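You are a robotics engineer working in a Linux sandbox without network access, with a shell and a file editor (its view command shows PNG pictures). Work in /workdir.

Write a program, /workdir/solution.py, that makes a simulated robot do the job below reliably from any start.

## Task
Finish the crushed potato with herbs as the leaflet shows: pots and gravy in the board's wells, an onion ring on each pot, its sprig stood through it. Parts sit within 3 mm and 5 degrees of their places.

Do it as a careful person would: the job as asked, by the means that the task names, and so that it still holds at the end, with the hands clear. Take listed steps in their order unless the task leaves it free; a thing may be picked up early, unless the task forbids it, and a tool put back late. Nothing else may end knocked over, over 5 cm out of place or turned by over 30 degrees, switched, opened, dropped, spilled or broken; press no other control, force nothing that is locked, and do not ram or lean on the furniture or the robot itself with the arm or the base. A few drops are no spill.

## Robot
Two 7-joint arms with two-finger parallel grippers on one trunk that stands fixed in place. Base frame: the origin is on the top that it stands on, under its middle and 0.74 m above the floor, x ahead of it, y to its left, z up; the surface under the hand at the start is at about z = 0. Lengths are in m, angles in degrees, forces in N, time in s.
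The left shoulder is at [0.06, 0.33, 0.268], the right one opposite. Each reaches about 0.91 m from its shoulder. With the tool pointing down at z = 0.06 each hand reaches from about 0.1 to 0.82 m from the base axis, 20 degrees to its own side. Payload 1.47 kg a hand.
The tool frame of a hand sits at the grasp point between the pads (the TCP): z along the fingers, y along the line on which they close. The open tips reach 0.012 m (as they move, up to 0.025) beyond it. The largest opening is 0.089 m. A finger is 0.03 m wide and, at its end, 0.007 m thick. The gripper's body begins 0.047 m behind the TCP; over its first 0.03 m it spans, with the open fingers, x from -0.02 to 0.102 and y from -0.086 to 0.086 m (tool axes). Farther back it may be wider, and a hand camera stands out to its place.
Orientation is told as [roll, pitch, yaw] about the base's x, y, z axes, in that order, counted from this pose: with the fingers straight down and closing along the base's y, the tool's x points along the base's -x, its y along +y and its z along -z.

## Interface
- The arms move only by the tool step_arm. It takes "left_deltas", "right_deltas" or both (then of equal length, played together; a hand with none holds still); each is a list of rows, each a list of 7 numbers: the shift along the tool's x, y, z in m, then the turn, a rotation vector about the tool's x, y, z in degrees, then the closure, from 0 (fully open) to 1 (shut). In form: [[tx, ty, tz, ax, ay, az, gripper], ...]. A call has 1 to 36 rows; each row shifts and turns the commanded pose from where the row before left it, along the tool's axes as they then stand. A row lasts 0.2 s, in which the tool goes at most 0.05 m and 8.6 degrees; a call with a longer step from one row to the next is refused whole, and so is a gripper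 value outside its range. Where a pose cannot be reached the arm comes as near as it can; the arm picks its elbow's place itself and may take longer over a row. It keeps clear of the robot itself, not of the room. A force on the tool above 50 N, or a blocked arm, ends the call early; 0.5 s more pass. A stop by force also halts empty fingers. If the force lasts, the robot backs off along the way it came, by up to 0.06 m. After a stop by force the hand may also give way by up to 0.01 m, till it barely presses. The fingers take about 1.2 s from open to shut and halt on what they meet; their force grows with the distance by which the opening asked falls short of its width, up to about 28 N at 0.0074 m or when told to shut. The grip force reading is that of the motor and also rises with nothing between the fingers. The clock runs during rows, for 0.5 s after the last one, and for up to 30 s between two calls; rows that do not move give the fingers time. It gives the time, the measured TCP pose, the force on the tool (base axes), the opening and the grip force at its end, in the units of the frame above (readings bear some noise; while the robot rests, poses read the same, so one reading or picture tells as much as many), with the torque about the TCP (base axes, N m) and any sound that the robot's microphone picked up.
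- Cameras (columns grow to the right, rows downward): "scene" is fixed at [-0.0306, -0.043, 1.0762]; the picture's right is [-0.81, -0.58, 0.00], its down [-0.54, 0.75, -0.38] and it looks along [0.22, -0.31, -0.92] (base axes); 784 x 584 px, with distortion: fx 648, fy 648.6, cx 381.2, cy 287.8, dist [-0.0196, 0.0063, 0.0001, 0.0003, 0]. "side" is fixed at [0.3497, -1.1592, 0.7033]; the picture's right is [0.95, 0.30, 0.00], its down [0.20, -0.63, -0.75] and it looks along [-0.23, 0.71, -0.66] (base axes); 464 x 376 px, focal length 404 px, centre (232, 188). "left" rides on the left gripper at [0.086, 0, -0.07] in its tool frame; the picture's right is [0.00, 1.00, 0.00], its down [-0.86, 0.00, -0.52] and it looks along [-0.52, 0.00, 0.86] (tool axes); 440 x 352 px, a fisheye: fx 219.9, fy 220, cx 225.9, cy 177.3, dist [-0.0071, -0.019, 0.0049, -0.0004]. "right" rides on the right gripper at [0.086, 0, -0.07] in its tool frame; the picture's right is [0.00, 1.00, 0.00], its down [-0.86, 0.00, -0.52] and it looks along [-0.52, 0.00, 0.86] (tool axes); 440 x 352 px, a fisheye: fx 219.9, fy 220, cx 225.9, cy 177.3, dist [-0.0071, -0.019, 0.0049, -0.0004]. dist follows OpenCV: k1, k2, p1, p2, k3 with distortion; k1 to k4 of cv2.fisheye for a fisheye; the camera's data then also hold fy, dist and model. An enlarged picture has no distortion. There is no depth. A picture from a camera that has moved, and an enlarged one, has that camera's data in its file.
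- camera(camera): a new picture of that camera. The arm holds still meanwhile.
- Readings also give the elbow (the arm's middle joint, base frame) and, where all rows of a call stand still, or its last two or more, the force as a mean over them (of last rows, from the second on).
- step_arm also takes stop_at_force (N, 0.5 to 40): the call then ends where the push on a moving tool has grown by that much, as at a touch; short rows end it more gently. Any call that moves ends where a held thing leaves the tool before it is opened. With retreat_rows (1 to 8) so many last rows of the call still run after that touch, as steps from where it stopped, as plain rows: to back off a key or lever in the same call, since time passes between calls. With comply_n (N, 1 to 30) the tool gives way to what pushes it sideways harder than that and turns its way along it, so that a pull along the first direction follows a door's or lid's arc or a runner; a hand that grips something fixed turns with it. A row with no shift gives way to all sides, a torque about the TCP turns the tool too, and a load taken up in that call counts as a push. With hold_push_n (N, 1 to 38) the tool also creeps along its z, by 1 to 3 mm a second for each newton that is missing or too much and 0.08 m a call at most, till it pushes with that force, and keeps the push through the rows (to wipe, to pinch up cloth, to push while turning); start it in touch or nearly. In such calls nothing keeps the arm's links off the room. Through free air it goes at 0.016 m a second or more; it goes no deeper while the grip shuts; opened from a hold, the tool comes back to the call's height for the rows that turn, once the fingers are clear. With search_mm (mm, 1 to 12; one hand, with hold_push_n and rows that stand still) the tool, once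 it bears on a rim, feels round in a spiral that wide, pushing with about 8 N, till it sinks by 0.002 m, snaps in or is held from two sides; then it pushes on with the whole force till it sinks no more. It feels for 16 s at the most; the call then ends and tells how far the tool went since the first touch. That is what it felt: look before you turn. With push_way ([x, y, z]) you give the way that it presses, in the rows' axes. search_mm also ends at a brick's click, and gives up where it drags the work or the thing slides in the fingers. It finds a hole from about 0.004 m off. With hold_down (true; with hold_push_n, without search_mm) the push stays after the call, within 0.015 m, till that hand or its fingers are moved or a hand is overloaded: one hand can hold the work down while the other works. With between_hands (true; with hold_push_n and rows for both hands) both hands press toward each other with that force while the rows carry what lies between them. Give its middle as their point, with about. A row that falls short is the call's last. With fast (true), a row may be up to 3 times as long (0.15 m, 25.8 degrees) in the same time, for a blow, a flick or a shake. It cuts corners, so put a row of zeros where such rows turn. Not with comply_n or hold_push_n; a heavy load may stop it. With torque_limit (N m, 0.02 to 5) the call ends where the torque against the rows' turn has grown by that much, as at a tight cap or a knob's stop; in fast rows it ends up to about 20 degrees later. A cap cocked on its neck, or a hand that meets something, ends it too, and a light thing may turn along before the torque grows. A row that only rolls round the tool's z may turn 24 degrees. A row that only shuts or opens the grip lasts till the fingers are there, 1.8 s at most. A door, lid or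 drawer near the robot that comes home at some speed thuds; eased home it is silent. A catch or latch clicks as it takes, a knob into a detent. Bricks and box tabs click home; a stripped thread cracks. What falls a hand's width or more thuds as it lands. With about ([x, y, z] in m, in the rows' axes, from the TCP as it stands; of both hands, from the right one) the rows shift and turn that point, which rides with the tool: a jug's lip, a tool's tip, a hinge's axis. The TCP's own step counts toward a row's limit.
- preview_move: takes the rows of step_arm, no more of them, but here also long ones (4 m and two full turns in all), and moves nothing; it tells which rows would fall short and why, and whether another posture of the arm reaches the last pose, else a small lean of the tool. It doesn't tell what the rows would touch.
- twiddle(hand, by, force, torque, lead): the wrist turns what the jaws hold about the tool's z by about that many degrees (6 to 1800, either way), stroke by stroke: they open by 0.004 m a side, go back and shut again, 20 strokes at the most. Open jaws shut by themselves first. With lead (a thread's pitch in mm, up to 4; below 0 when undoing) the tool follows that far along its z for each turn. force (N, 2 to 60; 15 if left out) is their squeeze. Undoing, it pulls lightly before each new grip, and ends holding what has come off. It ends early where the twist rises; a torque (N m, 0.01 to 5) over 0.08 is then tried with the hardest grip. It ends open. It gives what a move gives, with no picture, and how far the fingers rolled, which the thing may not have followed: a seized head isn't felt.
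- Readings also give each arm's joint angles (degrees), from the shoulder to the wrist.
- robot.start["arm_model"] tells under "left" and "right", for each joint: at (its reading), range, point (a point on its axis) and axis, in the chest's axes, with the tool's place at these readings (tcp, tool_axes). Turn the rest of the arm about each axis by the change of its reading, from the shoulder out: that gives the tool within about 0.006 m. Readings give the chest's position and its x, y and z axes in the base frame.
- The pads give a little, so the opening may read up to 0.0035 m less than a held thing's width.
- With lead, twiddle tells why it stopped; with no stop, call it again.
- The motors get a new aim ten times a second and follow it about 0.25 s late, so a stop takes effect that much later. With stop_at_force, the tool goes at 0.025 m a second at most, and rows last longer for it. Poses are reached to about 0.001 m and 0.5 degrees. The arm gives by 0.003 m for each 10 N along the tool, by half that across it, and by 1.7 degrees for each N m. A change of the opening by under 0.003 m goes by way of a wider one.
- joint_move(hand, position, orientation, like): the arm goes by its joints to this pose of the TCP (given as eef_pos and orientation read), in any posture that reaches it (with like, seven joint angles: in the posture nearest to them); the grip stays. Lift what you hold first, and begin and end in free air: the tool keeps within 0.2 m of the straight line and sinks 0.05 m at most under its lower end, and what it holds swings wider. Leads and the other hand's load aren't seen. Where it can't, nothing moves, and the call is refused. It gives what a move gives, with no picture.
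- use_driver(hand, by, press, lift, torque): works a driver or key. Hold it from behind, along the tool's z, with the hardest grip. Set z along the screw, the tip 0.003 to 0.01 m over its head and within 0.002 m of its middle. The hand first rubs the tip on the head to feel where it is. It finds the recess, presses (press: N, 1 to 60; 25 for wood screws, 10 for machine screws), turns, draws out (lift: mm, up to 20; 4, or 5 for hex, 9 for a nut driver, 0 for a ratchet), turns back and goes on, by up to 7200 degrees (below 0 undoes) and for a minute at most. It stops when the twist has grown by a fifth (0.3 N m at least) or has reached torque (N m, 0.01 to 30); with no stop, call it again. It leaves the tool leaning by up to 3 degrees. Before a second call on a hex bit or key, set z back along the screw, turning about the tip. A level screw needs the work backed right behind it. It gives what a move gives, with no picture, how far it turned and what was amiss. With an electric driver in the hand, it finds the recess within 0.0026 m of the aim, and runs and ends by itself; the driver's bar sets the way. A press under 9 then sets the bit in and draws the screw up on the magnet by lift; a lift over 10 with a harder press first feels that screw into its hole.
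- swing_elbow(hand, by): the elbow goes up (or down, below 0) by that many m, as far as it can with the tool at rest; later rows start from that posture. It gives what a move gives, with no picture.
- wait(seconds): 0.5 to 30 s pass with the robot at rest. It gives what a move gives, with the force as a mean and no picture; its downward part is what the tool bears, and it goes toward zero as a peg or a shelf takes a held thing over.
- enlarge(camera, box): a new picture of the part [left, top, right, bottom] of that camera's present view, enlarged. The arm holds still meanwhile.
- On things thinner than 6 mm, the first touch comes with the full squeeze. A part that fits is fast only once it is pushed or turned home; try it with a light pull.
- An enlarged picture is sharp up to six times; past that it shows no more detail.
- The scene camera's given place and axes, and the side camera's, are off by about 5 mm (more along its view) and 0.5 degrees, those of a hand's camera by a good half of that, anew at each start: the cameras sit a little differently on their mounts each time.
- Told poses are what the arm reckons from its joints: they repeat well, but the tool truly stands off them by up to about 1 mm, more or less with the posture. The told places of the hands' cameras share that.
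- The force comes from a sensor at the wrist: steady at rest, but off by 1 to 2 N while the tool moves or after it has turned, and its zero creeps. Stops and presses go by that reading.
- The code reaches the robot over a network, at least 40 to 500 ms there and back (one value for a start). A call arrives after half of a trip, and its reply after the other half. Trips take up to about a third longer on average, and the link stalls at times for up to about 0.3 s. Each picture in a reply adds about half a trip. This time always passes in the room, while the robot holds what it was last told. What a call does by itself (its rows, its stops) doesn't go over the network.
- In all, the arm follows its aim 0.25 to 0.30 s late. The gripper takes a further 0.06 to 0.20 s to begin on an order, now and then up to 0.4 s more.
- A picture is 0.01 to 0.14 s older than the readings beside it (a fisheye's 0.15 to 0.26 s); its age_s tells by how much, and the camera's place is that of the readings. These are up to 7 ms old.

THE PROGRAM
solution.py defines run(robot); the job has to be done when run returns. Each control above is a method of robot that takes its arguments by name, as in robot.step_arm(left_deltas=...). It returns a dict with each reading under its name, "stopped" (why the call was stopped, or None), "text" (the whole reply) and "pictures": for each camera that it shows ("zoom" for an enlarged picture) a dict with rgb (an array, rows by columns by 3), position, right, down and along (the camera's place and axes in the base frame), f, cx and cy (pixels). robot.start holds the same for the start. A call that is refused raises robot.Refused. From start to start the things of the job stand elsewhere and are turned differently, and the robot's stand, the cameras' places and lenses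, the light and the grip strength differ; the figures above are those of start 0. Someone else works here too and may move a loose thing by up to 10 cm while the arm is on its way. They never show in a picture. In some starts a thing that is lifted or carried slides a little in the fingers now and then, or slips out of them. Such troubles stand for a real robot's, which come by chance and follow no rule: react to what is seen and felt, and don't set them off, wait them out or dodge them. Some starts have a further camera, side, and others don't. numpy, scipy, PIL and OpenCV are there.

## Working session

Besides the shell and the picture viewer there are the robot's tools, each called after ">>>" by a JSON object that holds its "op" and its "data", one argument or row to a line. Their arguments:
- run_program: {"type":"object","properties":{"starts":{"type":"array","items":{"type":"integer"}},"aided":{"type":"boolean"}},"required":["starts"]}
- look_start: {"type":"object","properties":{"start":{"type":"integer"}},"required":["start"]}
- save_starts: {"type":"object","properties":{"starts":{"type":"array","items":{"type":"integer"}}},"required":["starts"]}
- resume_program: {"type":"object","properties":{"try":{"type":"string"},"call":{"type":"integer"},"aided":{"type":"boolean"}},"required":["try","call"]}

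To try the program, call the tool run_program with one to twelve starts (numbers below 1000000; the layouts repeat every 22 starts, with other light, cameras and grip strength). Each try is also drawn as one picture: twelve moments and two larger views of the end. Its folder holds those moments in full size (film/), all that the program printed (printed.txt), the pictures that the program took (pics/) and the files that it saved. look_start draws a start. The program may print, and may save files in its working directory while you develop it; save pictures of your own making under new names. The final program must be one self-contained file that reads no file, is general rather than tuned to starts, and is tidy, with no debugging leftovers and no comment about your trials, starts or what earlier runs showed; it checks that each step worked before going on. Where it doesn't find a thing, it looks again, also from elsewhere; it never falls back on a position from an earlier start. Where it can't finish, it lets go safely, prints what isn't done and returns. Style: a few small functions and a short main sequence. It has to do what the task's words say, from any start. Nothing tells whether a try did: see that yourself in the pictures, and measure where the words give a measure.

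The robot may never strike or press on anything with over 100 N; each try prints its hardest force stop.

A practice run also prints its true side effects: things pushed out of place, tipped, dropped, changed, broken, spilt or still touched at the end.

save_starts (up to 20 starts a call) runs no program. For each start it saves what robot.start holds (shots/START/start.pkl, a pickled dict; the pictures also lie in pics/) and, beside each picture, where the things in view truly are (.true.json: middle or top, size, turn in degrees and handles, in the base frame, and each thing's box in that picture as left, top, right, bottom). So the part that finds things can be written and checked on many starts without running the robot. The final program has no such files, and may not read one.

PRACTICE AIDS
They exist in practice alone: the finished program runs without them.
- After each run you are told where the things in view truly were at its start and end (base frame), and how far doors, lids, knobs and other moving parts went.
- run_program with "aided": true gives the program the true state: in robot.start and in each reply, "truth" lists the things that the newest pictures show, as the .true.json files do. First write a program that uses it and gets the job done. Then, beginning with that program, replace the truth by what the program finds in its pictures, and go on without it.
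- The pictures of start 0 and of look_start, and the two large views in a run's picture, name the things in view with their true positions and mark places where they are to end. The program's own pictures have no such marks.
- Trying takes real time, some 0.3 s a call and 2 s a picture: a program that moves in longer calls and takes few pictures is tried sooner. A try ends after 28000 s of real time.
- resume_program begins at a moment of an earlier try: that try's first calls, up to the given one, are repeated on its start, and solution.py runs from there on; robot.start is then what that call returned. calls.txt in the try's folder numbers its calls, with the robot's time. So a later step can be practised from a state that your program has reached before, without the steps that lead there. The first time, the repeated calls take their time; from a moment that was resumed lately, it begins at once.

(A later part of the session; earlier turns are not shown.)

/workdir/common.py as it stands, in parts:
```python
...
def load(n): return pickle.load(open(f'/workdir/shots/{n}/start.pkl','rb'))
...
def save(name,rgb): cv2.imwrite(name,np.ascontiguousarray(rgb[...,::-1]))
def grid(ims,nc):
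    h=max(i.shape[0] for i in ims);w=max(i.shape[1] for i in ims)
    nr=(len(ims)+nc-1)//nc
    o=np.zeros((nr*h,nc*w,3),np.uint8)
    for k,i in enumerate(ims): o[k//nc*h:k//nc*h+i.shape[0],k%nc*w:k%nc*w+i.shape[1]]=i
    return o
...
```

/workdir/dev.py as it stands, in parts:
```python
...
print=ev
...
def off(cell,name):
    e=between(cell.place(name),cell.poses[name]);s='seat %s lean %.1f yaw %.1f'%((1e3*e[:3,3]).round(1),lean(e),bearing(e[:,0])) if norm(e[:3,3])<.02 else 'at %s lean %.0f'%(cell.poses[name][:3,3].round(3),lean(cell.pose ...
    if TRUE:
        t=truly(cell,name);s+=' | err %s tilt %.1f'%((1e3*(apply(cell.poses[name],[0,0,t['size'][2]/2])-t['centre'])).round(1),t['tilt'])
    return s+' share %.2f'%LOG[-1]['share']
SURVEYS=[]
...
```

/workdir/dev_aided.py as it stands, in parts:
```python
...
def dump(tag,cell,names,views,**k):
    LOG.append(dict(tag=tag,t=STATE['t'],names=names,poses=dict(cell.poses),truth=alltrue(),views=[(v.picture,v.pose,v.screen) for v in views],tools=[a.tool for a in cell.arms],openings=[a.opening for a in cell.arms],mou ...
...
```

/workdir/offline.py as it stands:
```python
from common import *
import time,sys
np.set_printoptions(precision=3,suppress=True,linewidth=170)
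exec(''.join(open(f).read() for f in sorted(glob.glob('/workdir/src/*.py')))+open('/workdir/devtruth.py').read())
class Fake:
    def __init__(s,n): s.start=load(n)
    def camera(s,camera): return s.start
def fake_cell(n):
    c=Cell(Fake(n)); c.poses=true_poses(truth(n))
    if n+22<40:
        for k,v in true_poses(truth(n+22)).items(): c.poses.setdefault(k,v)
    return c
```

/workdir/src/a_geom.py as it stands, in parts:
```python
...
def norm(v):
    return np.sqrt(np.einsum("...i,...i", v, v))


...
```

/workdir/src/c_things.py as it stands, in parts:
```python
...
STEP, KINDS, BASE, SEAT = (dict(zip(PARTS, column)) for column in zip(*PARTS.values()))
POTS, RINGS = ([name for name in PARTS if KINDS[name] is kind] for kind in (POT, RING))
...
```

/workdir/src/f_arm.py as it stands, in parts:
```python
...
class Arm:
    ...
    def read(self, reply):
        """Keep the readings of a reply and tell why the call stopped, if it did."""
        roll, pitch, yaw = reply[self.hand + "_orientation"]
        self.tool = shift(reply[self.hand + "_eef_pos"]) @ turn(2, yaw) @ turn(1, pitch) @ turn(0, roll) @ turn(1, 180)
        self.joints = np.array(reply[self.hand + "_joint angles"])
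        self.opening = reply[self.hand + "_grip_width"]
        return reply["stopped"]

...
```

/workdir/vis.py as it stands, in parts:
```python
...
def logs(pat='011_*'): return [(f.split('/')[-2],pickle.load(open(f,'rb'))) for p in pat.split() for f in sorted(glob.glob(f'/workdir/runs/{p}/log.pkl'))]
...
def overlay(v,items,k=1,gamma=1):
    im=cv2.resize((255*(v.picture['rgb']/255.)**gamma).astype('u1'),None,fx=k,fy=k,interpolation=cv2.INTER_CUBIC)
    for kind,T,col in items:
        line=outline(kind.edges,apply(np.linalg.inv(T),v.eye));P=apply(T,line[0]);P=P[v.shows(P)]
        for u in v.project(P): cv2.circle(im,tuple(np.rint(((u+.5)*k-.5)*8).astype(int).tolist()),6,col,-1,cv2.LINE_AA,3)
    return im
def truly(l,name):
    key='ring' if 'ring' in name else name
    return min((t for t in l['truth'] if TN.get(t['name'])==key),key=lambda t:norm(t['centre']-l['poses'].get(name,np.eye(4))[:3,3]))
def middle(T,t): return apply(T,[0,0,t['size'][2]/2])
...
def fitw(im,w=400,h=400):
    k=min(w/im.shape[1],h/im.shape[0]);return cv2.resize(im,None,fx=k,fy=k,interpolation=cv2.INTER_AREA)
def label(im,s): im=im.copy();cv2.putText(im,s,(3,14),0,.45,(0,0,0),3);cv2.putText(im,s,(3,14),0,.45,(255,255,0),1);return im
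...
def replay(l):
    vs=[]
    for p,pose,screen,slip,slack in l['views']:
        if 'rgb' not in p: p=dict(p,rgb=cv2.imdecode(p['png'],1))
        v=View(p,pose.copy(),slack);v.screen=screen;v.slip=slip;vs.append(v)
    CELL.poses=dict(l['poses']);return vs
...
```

```bash
cd /workdir && awk '$1>600' runs/035_start109/events.txt | cut -c1-230
```

```text
  604 lower True 0.6 cpu 0
  610 put cpu 4
  622 inspect left basil seat [1. 0.1 0.1] lean 6.5 yaw -0.0 | err [-0.2 -0.5 -0.2] tilt 7.0 share 0.95 cpu 3
  622 choose_move basil left 0.9 True cpu 2
  638 pick basil 0.0332 cpu 1
  653 sight_in_hand True_ at [0.304 0.175 0.108] lean 1 | err [-0.2 -0.2 0.2] tilt 1.0 share 0.56 cpu 6
  661 lower True 0.5 cpu 0
  668 put cpu 6
  679 inspect left basil seat [ 0.5 -0.5 0. ] lean 4.6 yaw 0.1 | err [ 0.1 -0.7 -0.1] tilt 4.0 share 1.00 cpu 3
  679 choose_move basil right 0.7 True cpu 2
  704 pick basil 0.0328 cpu 1
  715 sight_in_hand True_ at [0.302 0.17 0.108] lean 0 | err [ 0.6 -1.4 -0.3] tilt 0.0 share 0.60 cpu 4
  723 lower True -0.6 cpu 0
  729 put cpu 5
  739  !! inspect the basil is not where it was
  739 Setback: the basil is not where it was
  783 find_all []  [] cpu 12
  783 choose_move basil left 0.8 True cpu 2
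  813 inspect left basil seat [0.1 0.5 0. ] lean 3.5 yaw -0.0 | err [0.2 0.1 0. ] tilt 3.0 share 0.95 cpu 2
  813 choose_move parsley left 4.7 True cpu 2
  824 inspect left parsley at [0.123 0.07 0.016] lean 90 | err [-0.5 -0.6 -0.8] tilt 90.0 share 1.00 cpu 3
  824 choose_move parsley left 4.7 True cpu 3
  833 REFUSED joint_move it found no way there; nothing moved {hand: left position: array[0.143 0.004 0.091] orientation: array[ 26.583 16.13  -175.95 ] like: array[ 43.976 -19.854 58.801 172.188 59.109 -6.183 44.7 ]}
  833 REFUSED joint_move it found no way there; nothing moved {hand: left position: array[0.149 0.027 0.097] orientation: array[ 18.363 11.512 -171.043] like: array[ 45.188 -32.227 47.15  172.844 34.955 15.958 65.55 ]}
  834 REFUSED joint_move it found no way there; nothing moved {hand: left position: array[0.149 0.027 0.097] orientation: array[ 18.363 11.512 -171.043] like: array[ 45.188 -32.227 47.15  172.844 34.955 15.958 65.55 ]}
  834  !! pick it found no way there; nothing moved
  834 Setback: it found no way there; nothing moved
  876 find_all []  [] cpu 16
  876 choose_move parsley left 5.5 True cpu 4
  916 inspect left parsley at [0.123 0.07 0.017] lean 90 | err [-0.3 -0.7 0.1] tilt 90.0 share 1.00 cpu 3
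  916 choose_move parsley left 5.4 True cpu 3
  924 REFUSED joint_move it found no way there; nothing moved {hand: left position: array[0.154 0.019 0.12 ] orientation: array[ 4.157 31.86  113.42 ] like: array[ 67.189 -30.147 25.653 175.611 66.916 2.936 -40.7 ]}
  926 REFUSED joint_move it found no way there; nothing moved {hand: left position: array[0.154 0.019 0.12 ] orientation: array[ 4.157 31.86  113.42 ] like: array[ 67.189 -30.147 25.653 175.611 66.916 2.936 -40.7 ]}
  927 REFUSED joint_move it found no way there; nothing moved {hand: left position: array[0.154 0.019 0.12 ] orientation: array[ 4.157 31.86  113.42 ] like: array[ 67.189 -30.147 25.653 175.611 66.916 2.936 -40.7 ]}
  927  !! pick it found no way there; nothing moved
  927 Setback: it found no way there; nothing moved
  968 find_all []  [] cpu 12
  968 choose_move parsley left 5.5 True cpu 4
  968 choose_move rosemary left 0.3 True cpu 2
 1005 inspect left rosemary at [ 0.347 -0.027 0.006] lean 0 | err [ 0.2 -0.2 -0.5] tilt 1.0 share 1.00 cpu 2
 1005 choose_move rosemary left 0.3 True cpu 1
 1021 pick rosemary 0.0225 cpu 0
 1039 sight_in_hand True_ at [0.309 0.261 0.108] lean 1 | err [ 0.1 0.6 -0.1] tilt 1.0 share 0.74 cpu 3
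 1047 lower True 0.1 cpu 0
 1053 put cpu 4
 1065 inspect left rosemary seat [ 0.6 -0. 0. ] lean 3.6 yaw 0.0 | err [-0.9 -0.5 -0.4] tilt 3.0 share 0.83 cpu 2
 1065 choose_move parsley left 4.7 True cpu 3
 1077 inspect left parsley at [0.124 0.08 0.037] lean 119 | err [ 0.9 -0.7 0.2] tilt 90.0 share 0.55 cpu 2
 1077 choose_move parsley right 9.5 False cpu 20
 1117  !! pick the parsley has been moved
 1117 Setback: the parsley has been moved
 1159 find_all []  [] cpu 9
 1159 choose_move parsley left 4.8 True cpu 4
 1193 inspect left parsley at [0.123 0.07 0.015] lean 90 | err [-0.5 -0.6 -2. ] tilt 90.0 share 1.00 cpu 3
 1193 choose_move parsley left 4.7 True cpu 3
 1201 REFUSED joint_move it found no way there; nothing moved {hand: left position: array[ 0.136 -0.012 0.108] orientation: array[ 27.909 14.439 -177.18 ] like: array[ 46.704 -23.467 54.564 170.26  58.957 -1.094 43.1 ]}
 1203 REFUSED joint_move it found no way there; nothing moved {hand: left position: array[ 0.136 -0.012 0.108] orientation: array[ 27.909 14.439 -177.18 ] like: array[ 46.704 -23.467 54.564 170.26  58.957 -1.094 43.1 ]}
 1204 REFUSED joint_move it found no way there; nothing moved {hand: left position: array[ 0.136 -0.012 0.108] orientation: array[ 27.909 14.439 -177.18 ] like: array[ 46.704 -23.467 54.564 170.26  58.957 -1.094 43.1 ]}
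 1204  !! pick it found no way there; nothing moved
 1204 Setback: it found no way there; nothing moved
 1241 find_all []  [] cpu 9
 1241 choose_move parsley right 5.1 True cpu 3
 1263 inspect right parsley at [0.123 0.072 0.016] lean 90 | err [-0.4 1.2 -0.9] tilt 90.0 share 1.00 cpu 2
 1263 choose_move parsley right 4.7 True cpu 3
 1282 pick parsley 0.0349 cpu 1
 1305 sight_in_hand True_ at [0.299 0.081 0.107] lean 0 | err [ 0.9 -1.5 0.9] tilt 0.0 share 0.73 cpu 4
 1312 lower False 18.4 cpu 0
 1327 sight_in_hand True_ at [0.299 0.081 0.108] lean 1 | err [0.4 0.1 1.2] tilt 0.0 share 0.63 cpu 6
 1335 lower True 1.3 cpu 0
 1341 put cpu 11
 1359  !! inspect the parsley is not where it was
 1359 Setback: the parsley is not where it was
 1402 find_all []  [] cpu 9
 1402 choose_move parsley left 0.3 True cpu 2
 1429 inspect left parsley seat [0.1 0.4 0. ] lean 2.4 yaw -0.0 | err [-0.6 -0.8 0.1] tilt 2.0 share 0.63 cpu 2
 1436 inspect left red pot seat [-0.3 -0.4 0.5] lean 0.0 yaw -0.1 | err [ 0.8 0.4 -0.1] tilt 0.0 share 0.29 cpu 16
 1459 inspect left black pot seat [-0.4 0.2 0.2] lean 0.0 yaw -0.3 | err [-0.3 -0.6 -0.5] tilt 0.0 share 0.25 cpu 15
 1478 inspect left blue pot seat [-0.6 0.3 0.3] lean 0.0 yaw -0.4 | err [ 0.9 -0.1 -0.5] tilt 0.0 share 0.83 cpu 2
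 1486 inspect left gravy seat [-0.3 -0.3 0.8] lean 0.0 yaw 1.0 | err [0.2 0.2 0.1] tilt 0.0 share 0.95 cpu 2
 1498 inspect left first ring seat [ 0.6 0.8 -0. ] lean 0.0 yaw 0.0 | err [0.3 1. 0.3] tilt 0.0 share 0.91 cpu 4
 1508 inspect left second ring seat [ 0.1 -0.2 -0.2] lean 0.0 yaw 0.0 | err [ 0.5 -1.5 -0.1] tilt 0.0 share 0.90 cpu 4
 1515 inspect left third ring seat [ 0.2 0.9 -0.2] lean 0.0 yaw -0.0 | err [ 0.7 0.3 -0.2] tilt 0.0 share 0.93 cpu 2
 1523 inspect left basil seat [0.2 0.5 0. ] lean 3.3 yaw -0.0 | err [-0.1 -0.3 0.1] tilt 3.0 share 0.97 cpu 2
 1528 inspect left parsley seat [-0. 0.5 0. ] lean 3.4 yaw -0.0 | err [-0.8 -0.2 0.3] tilt 2.0 share 0.86 cpu 2
 1537 inspect left rosemary seat [ 0.5 -0.1 0. ] lean 3.6 yaw 0.0 | err [-1. -0.7 -0.3] tilt 3.0 share 0.78 cpu 2
 1543 All parts sit in their places.
```

```bash
cd /workdir && grep -h REFUSED runs/02[5-9]*/events.txt runs/03*/events.txt runs/02[0-9]*/printed.txt 2>/dev/null| sed -e 's/.*joint_move//' -e 's/nothing moved//' -e 's/array//g' -e 's/orientation.*like/like/' | uniq -c | cut -c1-200 | tail -40; cat > t1.py <<'E'
exec(open('vis.py').read())
(n,L),=logs('035_start109')
ims=[]
for i,l in enumerate(L):
    if 735<l['t']<741 or 1355<l['t']<1361 or 1300<l['t']<1306 and l['name']!='board':
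        t=truly(l,l['name']) if l['name']!='leaflet' else None
        print(i,round(l['t']),l['tag'],l['name'],len(l['views']),'share %.2f'%l['share'],'err',(1e3*(middle(l['after'],t)-t['centre'])).round(1),t['centre'],t['tilt'],[ (v.eye.round(2),v.slip.round(1)) for v in replay(l)])
        for v in replay(l): ims.append(label(fitw(overlay(v,[(KINDS[l['name']],l['after'],(255,0,0))],2,.7),440,440),f"{i} {l['name']}"))
save('o.png',grid(ims,4))
E
python t1.py
```

```text
      1  it found no way there;  {hand: right position: [ 0.417 -0.585 0.156] like: [-25.323 -9.607 -4.74  146.901 -50.75  29.682 6.1 ]}
      1  it found no way there;  {hand: right position: [ 0.529 -0.752 0.235] like: [-49.6  11.65  9.55  117.  77.152 12.433 -4.85 ]}
      1  it found no way there;  {hand: left position: [0.476 0.157 0.238] like: [ 20.512 -22.671 0.231 152.865 -53.914 13.159 27. ]}
      1  it found no way there;  {hand: right position: [0.223 0.073 0.106] like: [ 59.593 -2.781 5.491 160.372 -11.008 -9.676 -9.3 ]}
      3  it found no way there;  {hand: left position: [ 0.236 -0.328 0.162] like: [ 63.583 41.44  14.074 71.799 -2.546 60.868 -45. ]}
      1  it found no way there;  {hand: right position: [ 0.452 -0.267 0.147] like: [ -14.825 2.801 -7.024 146.743 -103.605 -37.451 14.85 ]}
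      1  it found no way there;  {hand: right position: [ 0.526 -0.757 0.237] like: [-50.9  11.7  10.45  116.8  76.838 12.136 -4.7 ]}
      1  it found no way there;  {hand: left position: [ 0.378 -0.208 0.238] like: [ 51.594 12.115 -0.176 116.843 -88.197 -2.609 6.825]}
      1  it found no way there;  {hand: right position: [ 0.519 -0.367 0.203] like: [-11.736 -14.482 -1.569 152.024 -66.233 0.138 -2.4 ]}
      1  it found no way there;  {hand: left position: [0.143 0.004 0.091] like: [ 43.976 -19.854 58.801 172.188 59.109 -6.183 44.7 ]}
      2  it found no way there;  {hand: left position: [0.149 0.027 0.097] like: [ 45.188 -32.227 47.15  172.844 34.955 15.958 65.55 ]}
      3  it found no way there;  {hand: left position: [0.154 0.019 0.12 ] like: [ 67.189 -30.147 25.653 175.611 66.916 2.936 -40.7 ]}
      3  it found no way there;  {hand: left position: [ 0.136 -0.012 0.108] like: [ 46.704 -23.467 54.564 170.26  58.957 -1.094 43.1 ]}
      1  it found no way there;  {'hand': 'right', 'position': ([ 0.202, -0.203,  0.253]), 'like': ([-20.339, -67.716,   5.28 , 164.373,  40.137, 102.649,  63.   ])}
      1  it found no way there;  {'hand': 'left', 'position': ([0.191, 0.186, 0.254]), 'like': ([-14.854, -72.379,   4.886, 166.225,  41.643, 101.868,  69.   ])}
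      1  it found no way there;  {'hand': 'left', 'position': ([0.435, 0.042, 0.381]), 'like': ([ -0.051, -23.296,  13.122, 137.406, -95.174, -31.306,  52.55 ])}
      3  it found no way there;  {'hand': 'right', 'position': ([0.239, 0.016, 0.542]), 'like': ([ 40.078, -54.021,   4.56 , 143.268, -98.729,  -9.494,  13.25 ])}
      1  it found no way there;  {'hand': 'right', 'position': ([ 0.376, -0.619,  0.211]), 'like': ([-42.061, -23.473,   0.936, 156.294,  57.676,  14.71 , -27.4  ])}
72 739 inspect black pot 2 share 0.61 err [ 0.4 -0.4 -0.5] [0.304, 0.173, 0.041] 0 [(array([0.48, 0.15, 0.21]), array([0., 0.])), (array([ 0.31, -0.01,  0.21]), array([0., 0.]))]
73 739 gauge_sprig basil 2 share 0.42 err [-1.7  0.6  0. ] [0.306, 0.172, 0.081] 3 [(array([0.48, 0.15, 0.21]), array([-0.1, -0.3])), (array([ 0.31, -0.01,  0.21]), array([ 0.2, -0.3]))]
92 1305 sight_in_hand red pot 2 share 0.49 err [-0.3  0.8 -0.5] [0.3, 0.082, 0.041] 0 [(array([0.46, 0.16, 0.28]), array([0., 0.])), (array([0.27, 0.25, 0.23]), array([0., 0.]))]
94 1305 sight_in_hand parsley 3 share 0.73 err [ 0.9 -1.5  0.9] [0.298, 0.082, 0.147] 0 [(array([0.3 , 0.02, 0.27]), array([0., 0.])), (array([0.46, 0.16, 0.28]), array([1.3, 0.6])), (array([0.27, 0.25, 0.23]), array([-0.4, -0.2]))]
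99 1359 inspect red pot 2 share 0.66 err [ 0.7  0.2 -0.4] [0.299, 0.082, 0.041] 0 [(array([0.46, 0.03, 0.16]), array([0., 0.])), (array([0.41, 0.23, 0.21]), array([0., 0.]))]
100 1359 gauge_sprig parsley 2 share 0.42 err [-1.3  0.1  0.1] [0.301, 0.082, 0.079] 2 [(array([0.46, 0.03, 0.16]), array([0.5, 1. ])), (array([0.41, 0.23, 0.21]), array([ 0.1, -0.9]))]
```

View /workdir/o.png

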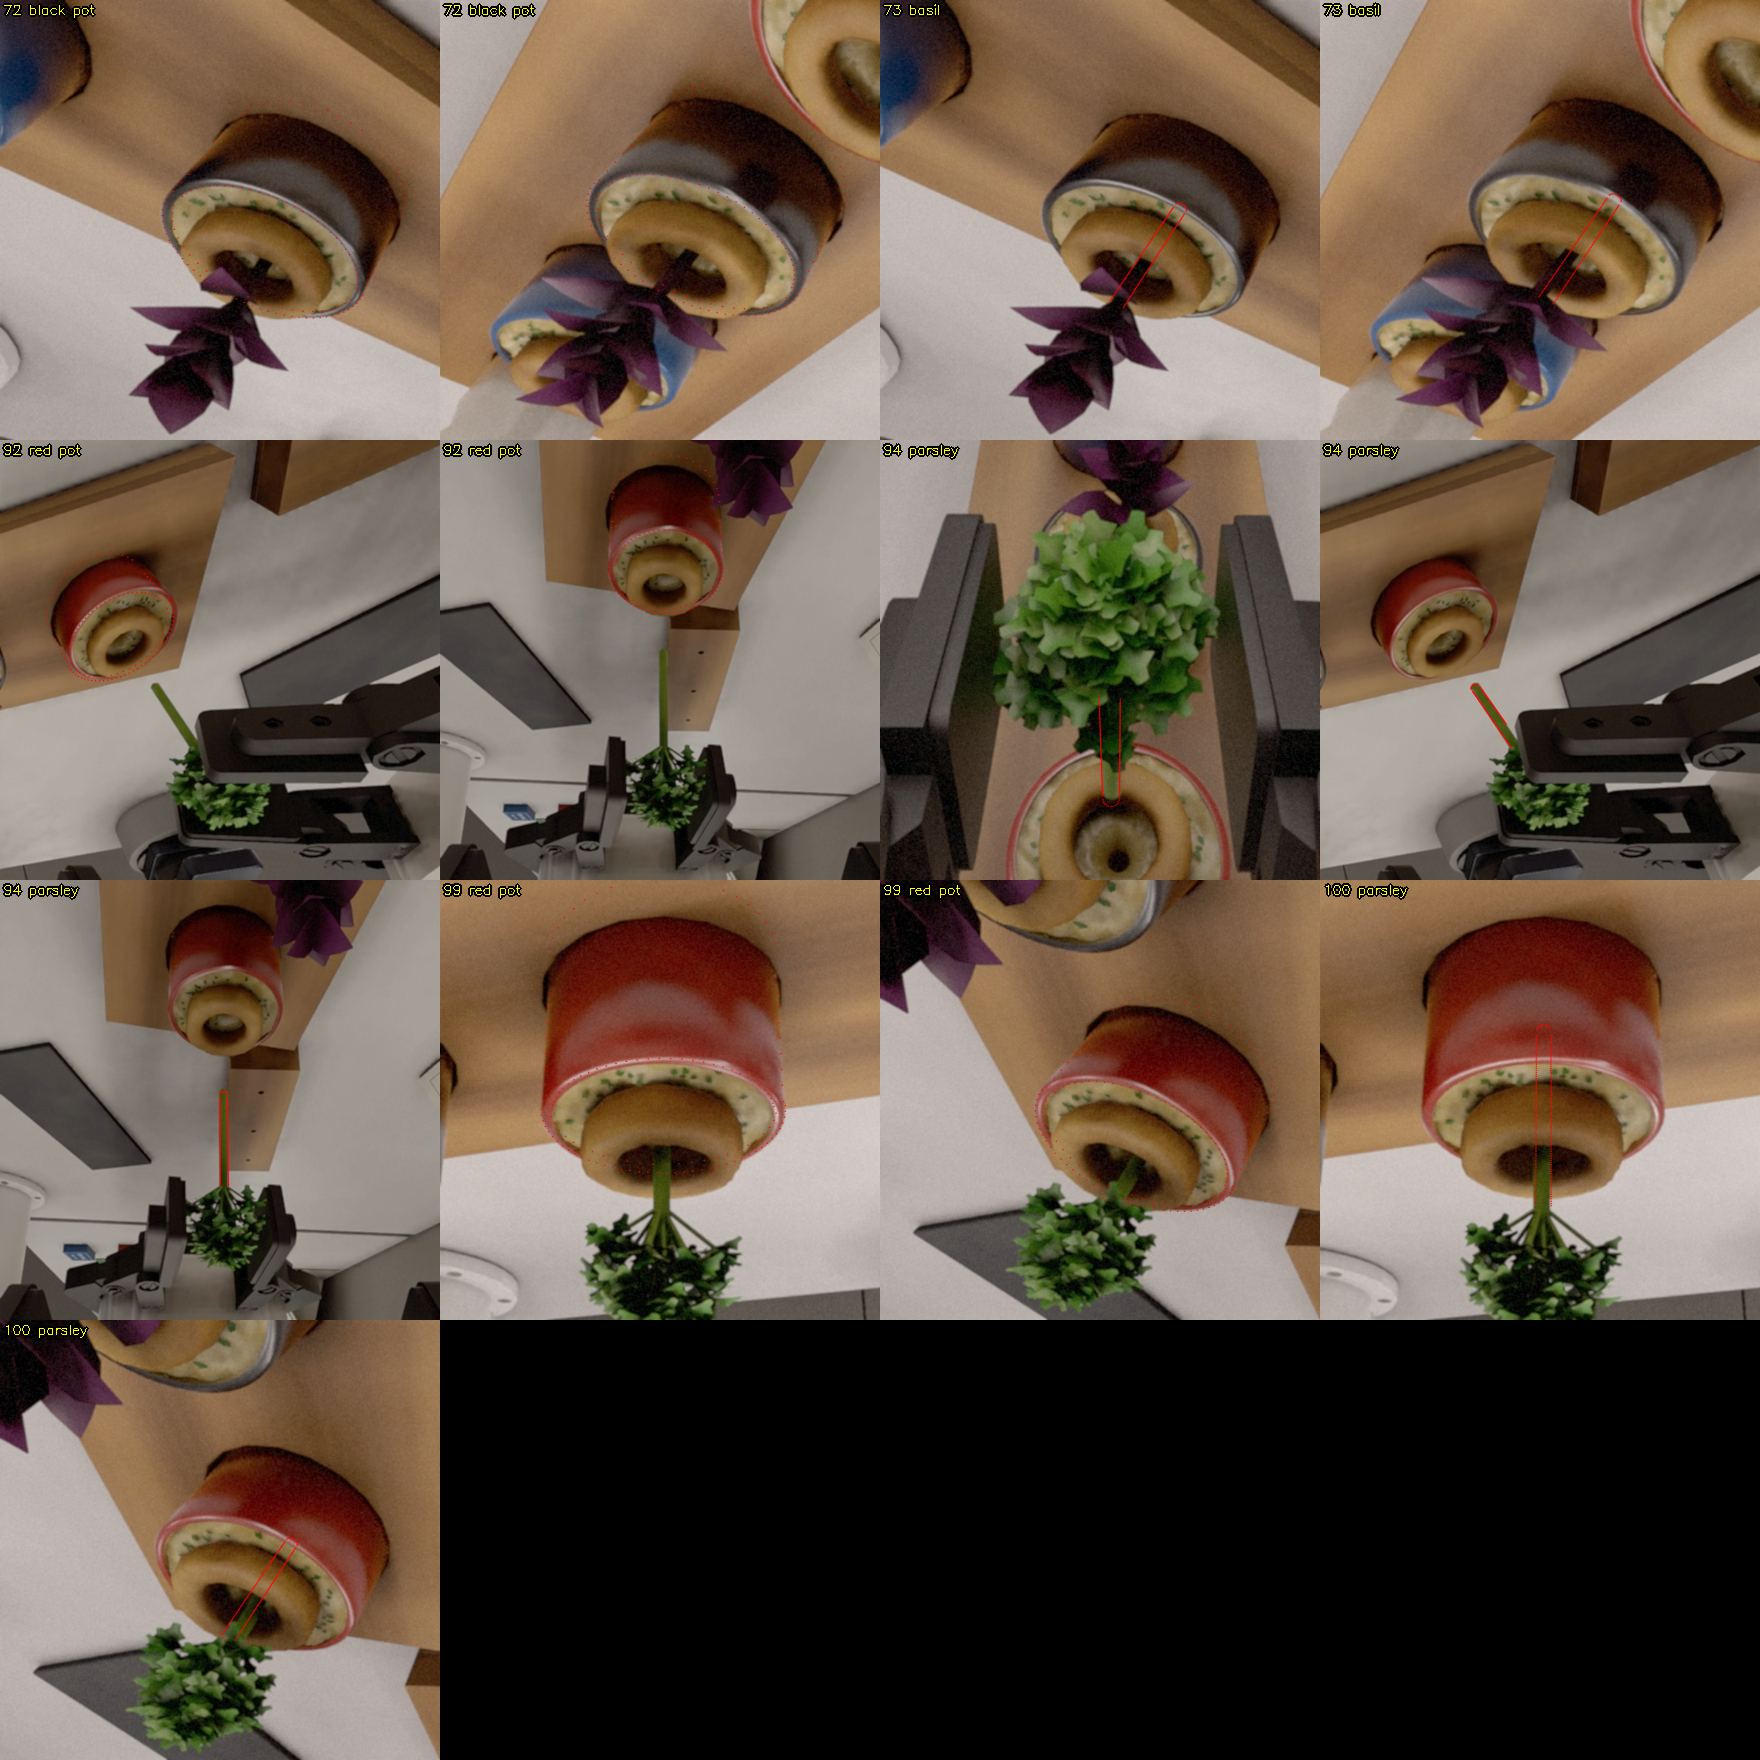

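```bash
cd /workdir && cat > t2.py <<'E'
exec(open('vis.py').read())
W=[]
for f in sorted(glob.glob('runs/02[78]_*/log.pkl')+glob.glob('runs/03[45]_*/log.pkl')):
    L=pickle.load(open(f,'rb'))
    for i,l in enumerate(L):
        if l['tag']=='sight_in_hand' and l['name'] in POTS and len(l['views'])==2 and i+2<len(L) and KINDS[L[i+2]['name']] in SPRIGS: W.append((f.split('/')[1],i,l,L[i+1],L[i+2]))
pickle.dump(W,open('watch.pkl','wb'));print(len(W))
for n,i,l,b,s in W:
    vs=replay(b);sc=[v.picture['f']/((l['after'][:3,3]-v.eye)@v.pose[:3,2])/1e3 for v in vs]
    if l['share']<.6: print(n,i,l['name'],'%.2f board %.2f'%(l['share'],b['share']),vs[0].picture['rgb'].shape,np.round(sc,1),[(v.slip/k).round(1) for v,k in zip(vs,sc)])
S=np.array([[v.slip/(v.picture['f']/((l['after'][:3,3]-v.eye)@v.pose[:3,2])/1e3) for v in replay(b)] for n,i,l,b,s in W]).reshape(-1,2);print(S.mean(0),S.std(0),np.percentile(norm(S),[50,90,99]))
print(np.percentile([l['share'] for n,i,l,b,s in W],[5,25,50,75,95]))
E
python t2.py
```

```text
114
027_start66 84 black pot 0.50 board 0.72 (440, 440, 3) [1.6 1.6] [array([-0.1, -0.8]), array([ 0. , -0.5])]
027_start66 92 black pot 0.59 board 0.78 (440, 440, 3) [1.7 1.6] [array([-1.3,  0.3]), array([-0.2, -0.3])]
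027_start66 111 red pot 0.53 board 0.79 (440, 440, 3) [1.8 1.7] [array([-0. ,  0.6]), array([ 0. , -0.6])]
027_start66 140 red pot 0.58 board 0.69 (440, 440, 3) [1.9 1.6] [array([-0.4,  0.7]), array([0.3, 0.1])]
027_start67 72 red pot 0.56 board 0.65 (440, 440, 3) [1.6 1.6] [array([ 0.2, -0. ]), array([-0.1, -0.2])]
027_start67 83 red pot 0.52 board 0.66 (440, 440, 3) [1.7 1.6] [array([0.1, 0.7]), array([1.3, 0.8])]
027_start67 102 black pot 0.55 board 0.82 (440, 440, 3) [1.6 1.6] [array([-0.3, -1.5]), array([-0. , -0.6])]
027_start68 67 black pot 0.55 board 0.64 (440, 440, 3) [1.6 1.6] [array([-0.6, -0. ]), array([0.1, 0.1])]
027_start68 77 red pot 0.47 board 0.80 (440, 440, 3) [1.9 1.7] [array([0.6, 0. ]), array([-0.4, -0.5])]
027_start69 95 black pot 0.57 board 0.66 (440, 440, 3) [1.6 1.6] [array([0.8, 1.3]), array([-0.7, -0.4])]
027_start70 75 black pot 0.58 board 0.58 (440, 440, 3) [1.6 1.5] [array([-1.1,  0.3]), array([ 0.2, -0.2])]
027_start70 88 red pot 0.57 board 0.72 (440, 440, 3) [1.6 1.6] [array([ 1. , -0.3]), array([0. , 0.4])]
027_start71 72 black pot 0.54 board 0.72 (440, 440, 3) [1.6 1.6] [array([-1.9, -1. ]), array([0.2, 0. ])]
027_start71 82 red pot 0.53 board 0.60 (440, 440, 3) [1.6 2. ] [array([-0.6, -0.4]), array([ 0.7, -0.3])]
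027_start71 90 red pot 0.54 board 0.72 (440, 440, 3) [1.6 2. ] [array([ 0.3, -0.3]), array([0.1, 0.2])]
028_start72 94 blue pot 0.55 board 0.59 (440, 440, 3) [1.8 1.6] [array([0.4, 0.1]), array([1.4, 0.1])]
028_start73 72 black pot 0.52 board 0.54 (440, 440, 3) [1.6 1.6] [array([-1. ,  0.9]), array([-1.2,  0.8])]
028_start73 90 red pot 0.55 board 0.56 (440, 440, 3) [1.6 1.7] [array([-0.3,  1.5]), array([-0.5,  0.8])]
028_start73 114 blue pot 0.54 board 0.86 (440, 440, 3) [1.5 1.5] [array([-0.4,  1.6]), array([0.6, 1.3])]
028_start73 122 blue pot 0.50 board 0.80 (440, 440, 3) [1.5 1.5] [array([-0.7,  0.1]), array([-0.3,  1.3])]
028_start73 138 blue pot 0.57 board 0.63 (440, 440, 3) [1.5 1.5] [array([-1.5,  0.7]), array([-0.4, -0.6])]
028_start73 158 blue pot 0.48 board 0.85 (440, 440, 3) [1.8 1.8] [array([-0.6, -0. ]), array([-0.5,  0.7])]
028_start74 64 red pot 0.52 board 0.81 (440, 440, 3) [1.6 2. ] [array([1.1, 1.4]), array([-0.1,  0.8])]
028_start74 75 red pot 0.47 board 0.74 (440, 440, 3) [1.9 1.6] [array([-0.4,  0.3]), array([1. , 0.6])]
028_start74 102 black pot 0.52 board 0.71 (440, 440, 3) [1.6 1.6] [array([-0. ,  0.9]), array([0.8, 0.3])]
028_start75 93 red pot 0.57 board 0.86 (440, 440, 3) [1.9 1.6] [array([-0.1, -0. ]), array([0.3, 0.2])]
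028_start76 60 black pot 0.55 board 0.76 (440, 440, 3) [1.6 1.6] [array([ 0.6, -0. ]), array([0.6, 0.5])]
028_start76 87 blue pot 0.55 board 0.75 (440, 440, 3) [1.6 1.5] [array([0.8, 0.4]), array([0.6, 0.3])]
028_start77 66 red pot 0.53 board 0.83 (440, 440, 3) [1.6 1.7] [array([ 1.5, -0.7]), array([0.6, 0.4])]
028_start77 74 red pot 0.58 board 0.77 (440, 440, 3) [1.6 1.7] [array([0.6, 0.2]), array([ 1.4, -0.7])]
028_start77 83 blue pot 0.52 board 0.48 (440, 440, 3) [1.5 1.5] [array([1.2, 0.5]), array([0.6, 0.8])]
028_start77 93 black pot 0.50 board 0.77 (440, 440, 3) [1.6 1.6] [array([ 0.8, -0.2]), array([-0.5,  0. ])]
028_start78 66 black pot 0.54 board 0.67 (440, 440, 3) [1.5 1.5] [array([ 0.5, -1.1]), array([ 0.2, -0.7])]
034_start96 51 red pot 0.57 board 0.77 (440, 440, 3) [1.6 1.6] [array([ 0.8, -0.8]), array([-0.9, -0.4])]
034_start97 118 blue pot 0.43 board 0.74 (440, 440, 3) [2.3] [array([0., 0.])]
034_start97 123 black pot 0.51 board 0.80 (440, 440, 3) [1.6 1.6] [array([ 0.5, -1.3]), array([ 1. , -0.2])]
034_start97 131 blue pot 0.45 board 0.83 (440, 440, 3) [1.5 1.8] [array([0.3, 0.1]), array([ 0.1, -0.5])]
034_start97 135 blue pot 0.57 board 0.85 (440, 440, 3) [1.5 1.8] [array([0.7, 0.2]), array([ 0.1, -0.5])]
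034_start97 139 blue pot 0.49 board 0.84 (440, 440, 3) [1.5 1.8] [array([ 0.4, -0. ]), array([-0. , -0.9])]
034_start97 148 blue pot 0.47 board 0.80 (440, 440, 3) [1.5 1.5] [array([0.5, 0.5]), array([ 0.1, -0.2])]
034_start97 152 blue pot 0.50 board 0.90 (440, 440, 3) [1.5 1.5] [array([0.1, 0.2]), array([-0.1,  0. ])]
034_start99 92 black pot 0.45 board 0.52 (440, 440, 3) [1.6 1.6] [array([1.4, 0.5]), array([ 1.2, -0.6])]
034_start99 106 red pot 0.57 board 0.71 (440, 440, 3) [1.6 1.6] [array([0.7, 0.5]), array([-0.8, -0.9])]
035_start105 66 black pot 0.46 board 0.81 (440, 440, 3) [1.6 1.6] [array([0.8, 0.5]), array([-0.3,  0.2])]
035_start105 78 black pot 0.59 board 0.75 (440, 440, 3) [1.6 1.6] [array([1.1, 0.3]), array([-0.3, -0.5])]
035_start106 49 black pot 0.57 board 0.84 (440, 440, 3) [1.6 1.5] [array([-1.1,  0.6]), array([-0.3, -0. ])]
035_start106 69 red pot 0.46 board 0.73 (440, 440, 3) [1.5 1.6] [array([-0.7, -0.6]), array([-0. , -0.8])]
035_start106 75 red pot 0.49 board 0.70 (440, 440, 3) [1.6 1.6] [array([-1.3, -0.7]), array([0.4, 0.1])]
035_start107 64 black pot 0.53 board 0.81 (440, 440, 3) [1.6 1.6] [array([ 0.5, -1.1]), array([ 0.6, -1.3])]
035_start108 51 black pot 0.49 board 0.48 (440, 440, 3) [1.6 1.6] [array([ 0.8, -0.6]), array([0.4, 0.3])]
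035_start108 65 red pot 0.49 board 0.74 (440, 440, 3) [1.6 1.6] [array([-0.8, -0.2]), array([-1. ,  0.9])]
035_start108 88 black pot 0.54 board 0.79 (440, 440, 3) [1.6 1.6] [array([-0.8,  0.8]), array([ 0.2, -0.1])]
035_start109 57 black pot 0.57 board 0.75 (440, 440, 3) [1.6 1.6] [array([-0.5,  1. ]), array([ 0.3, -0.4])]
035_start109 63 black pot 0.57 board 0.72 (440, 440, 3) [1.6 1.6] [array([ 0.1, -0.1]), array([ 1.3, -0.5])]
035_start109 69 black pot 0.47 board 0.67 (440, 440, 3) [1.7 1.7] [array([ 0.9, -0.3]), array([-0.1, -0. ])]
035_start109 92 red pot 0.49 board 0.57 (440, 440, 3) [1.6 1.9] [array([0.7, 0.4]), array([-0.2,  0.1])]
035_start109 96 red pot 0.58 board 0.83 (440, 440, 3) [1.6 1.6] [array([-0.2, -0.2]), array([ 0.3, -0.5])]
035_start110 46 black pot 0.59 board 0.85 (440, 440, 3) [1.6 1.6] [array([ 1.4, -0.9]), array([ 0. , -0.1])]
035_start111 45 black pot 0.54 board 0.72 (440, 440, 3) [1.6 1.6] [array([-0.1,  0.7]), array([1.1, 0.1])]
035_start111 53 red pot 0.53 board 0.54 (440, 440, 3) [1.6 1.6] [array([-0.1, -0.4]), array([ 0.4, -0. ])]
035_start111 61 blue pot 0.60 board 0.66 (440, 440, 3) [1.8 1.6] [array([0.4, 0.2]), array([-1.5,  0.7])]Traceback (most recent call last):
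  File "/workdir/t2.py", line 11, in <module>
    S=np.array([[v.slip/(v.picture['f']/((l['after'][:3,3]-v.eye)@v.pose[:3,2])/1e3) for v in replay(b)] for n,i,l,b,s in W]).reshape(-1,2);print(S.mean(0),S.std(0),np.percentile(norm(S),[50,90,99]))
      ~~~~~~~~^^^^^^^^^^^^^^^^^^^^^^^^^^^^^^^^^^^^^^^^^^^^^^^^^^^^^^^^^^^^^^^^^^^^^^^^^^^^^^^^^^^^^^^^^^^^^^^^^^^^^^^^^^^^^^^
ValueError: setting an array element with a sequence. The requested array has an inhomogeneous shape after 1 dimensions. The detected shape was (114,) + inhomogeneous part.
```

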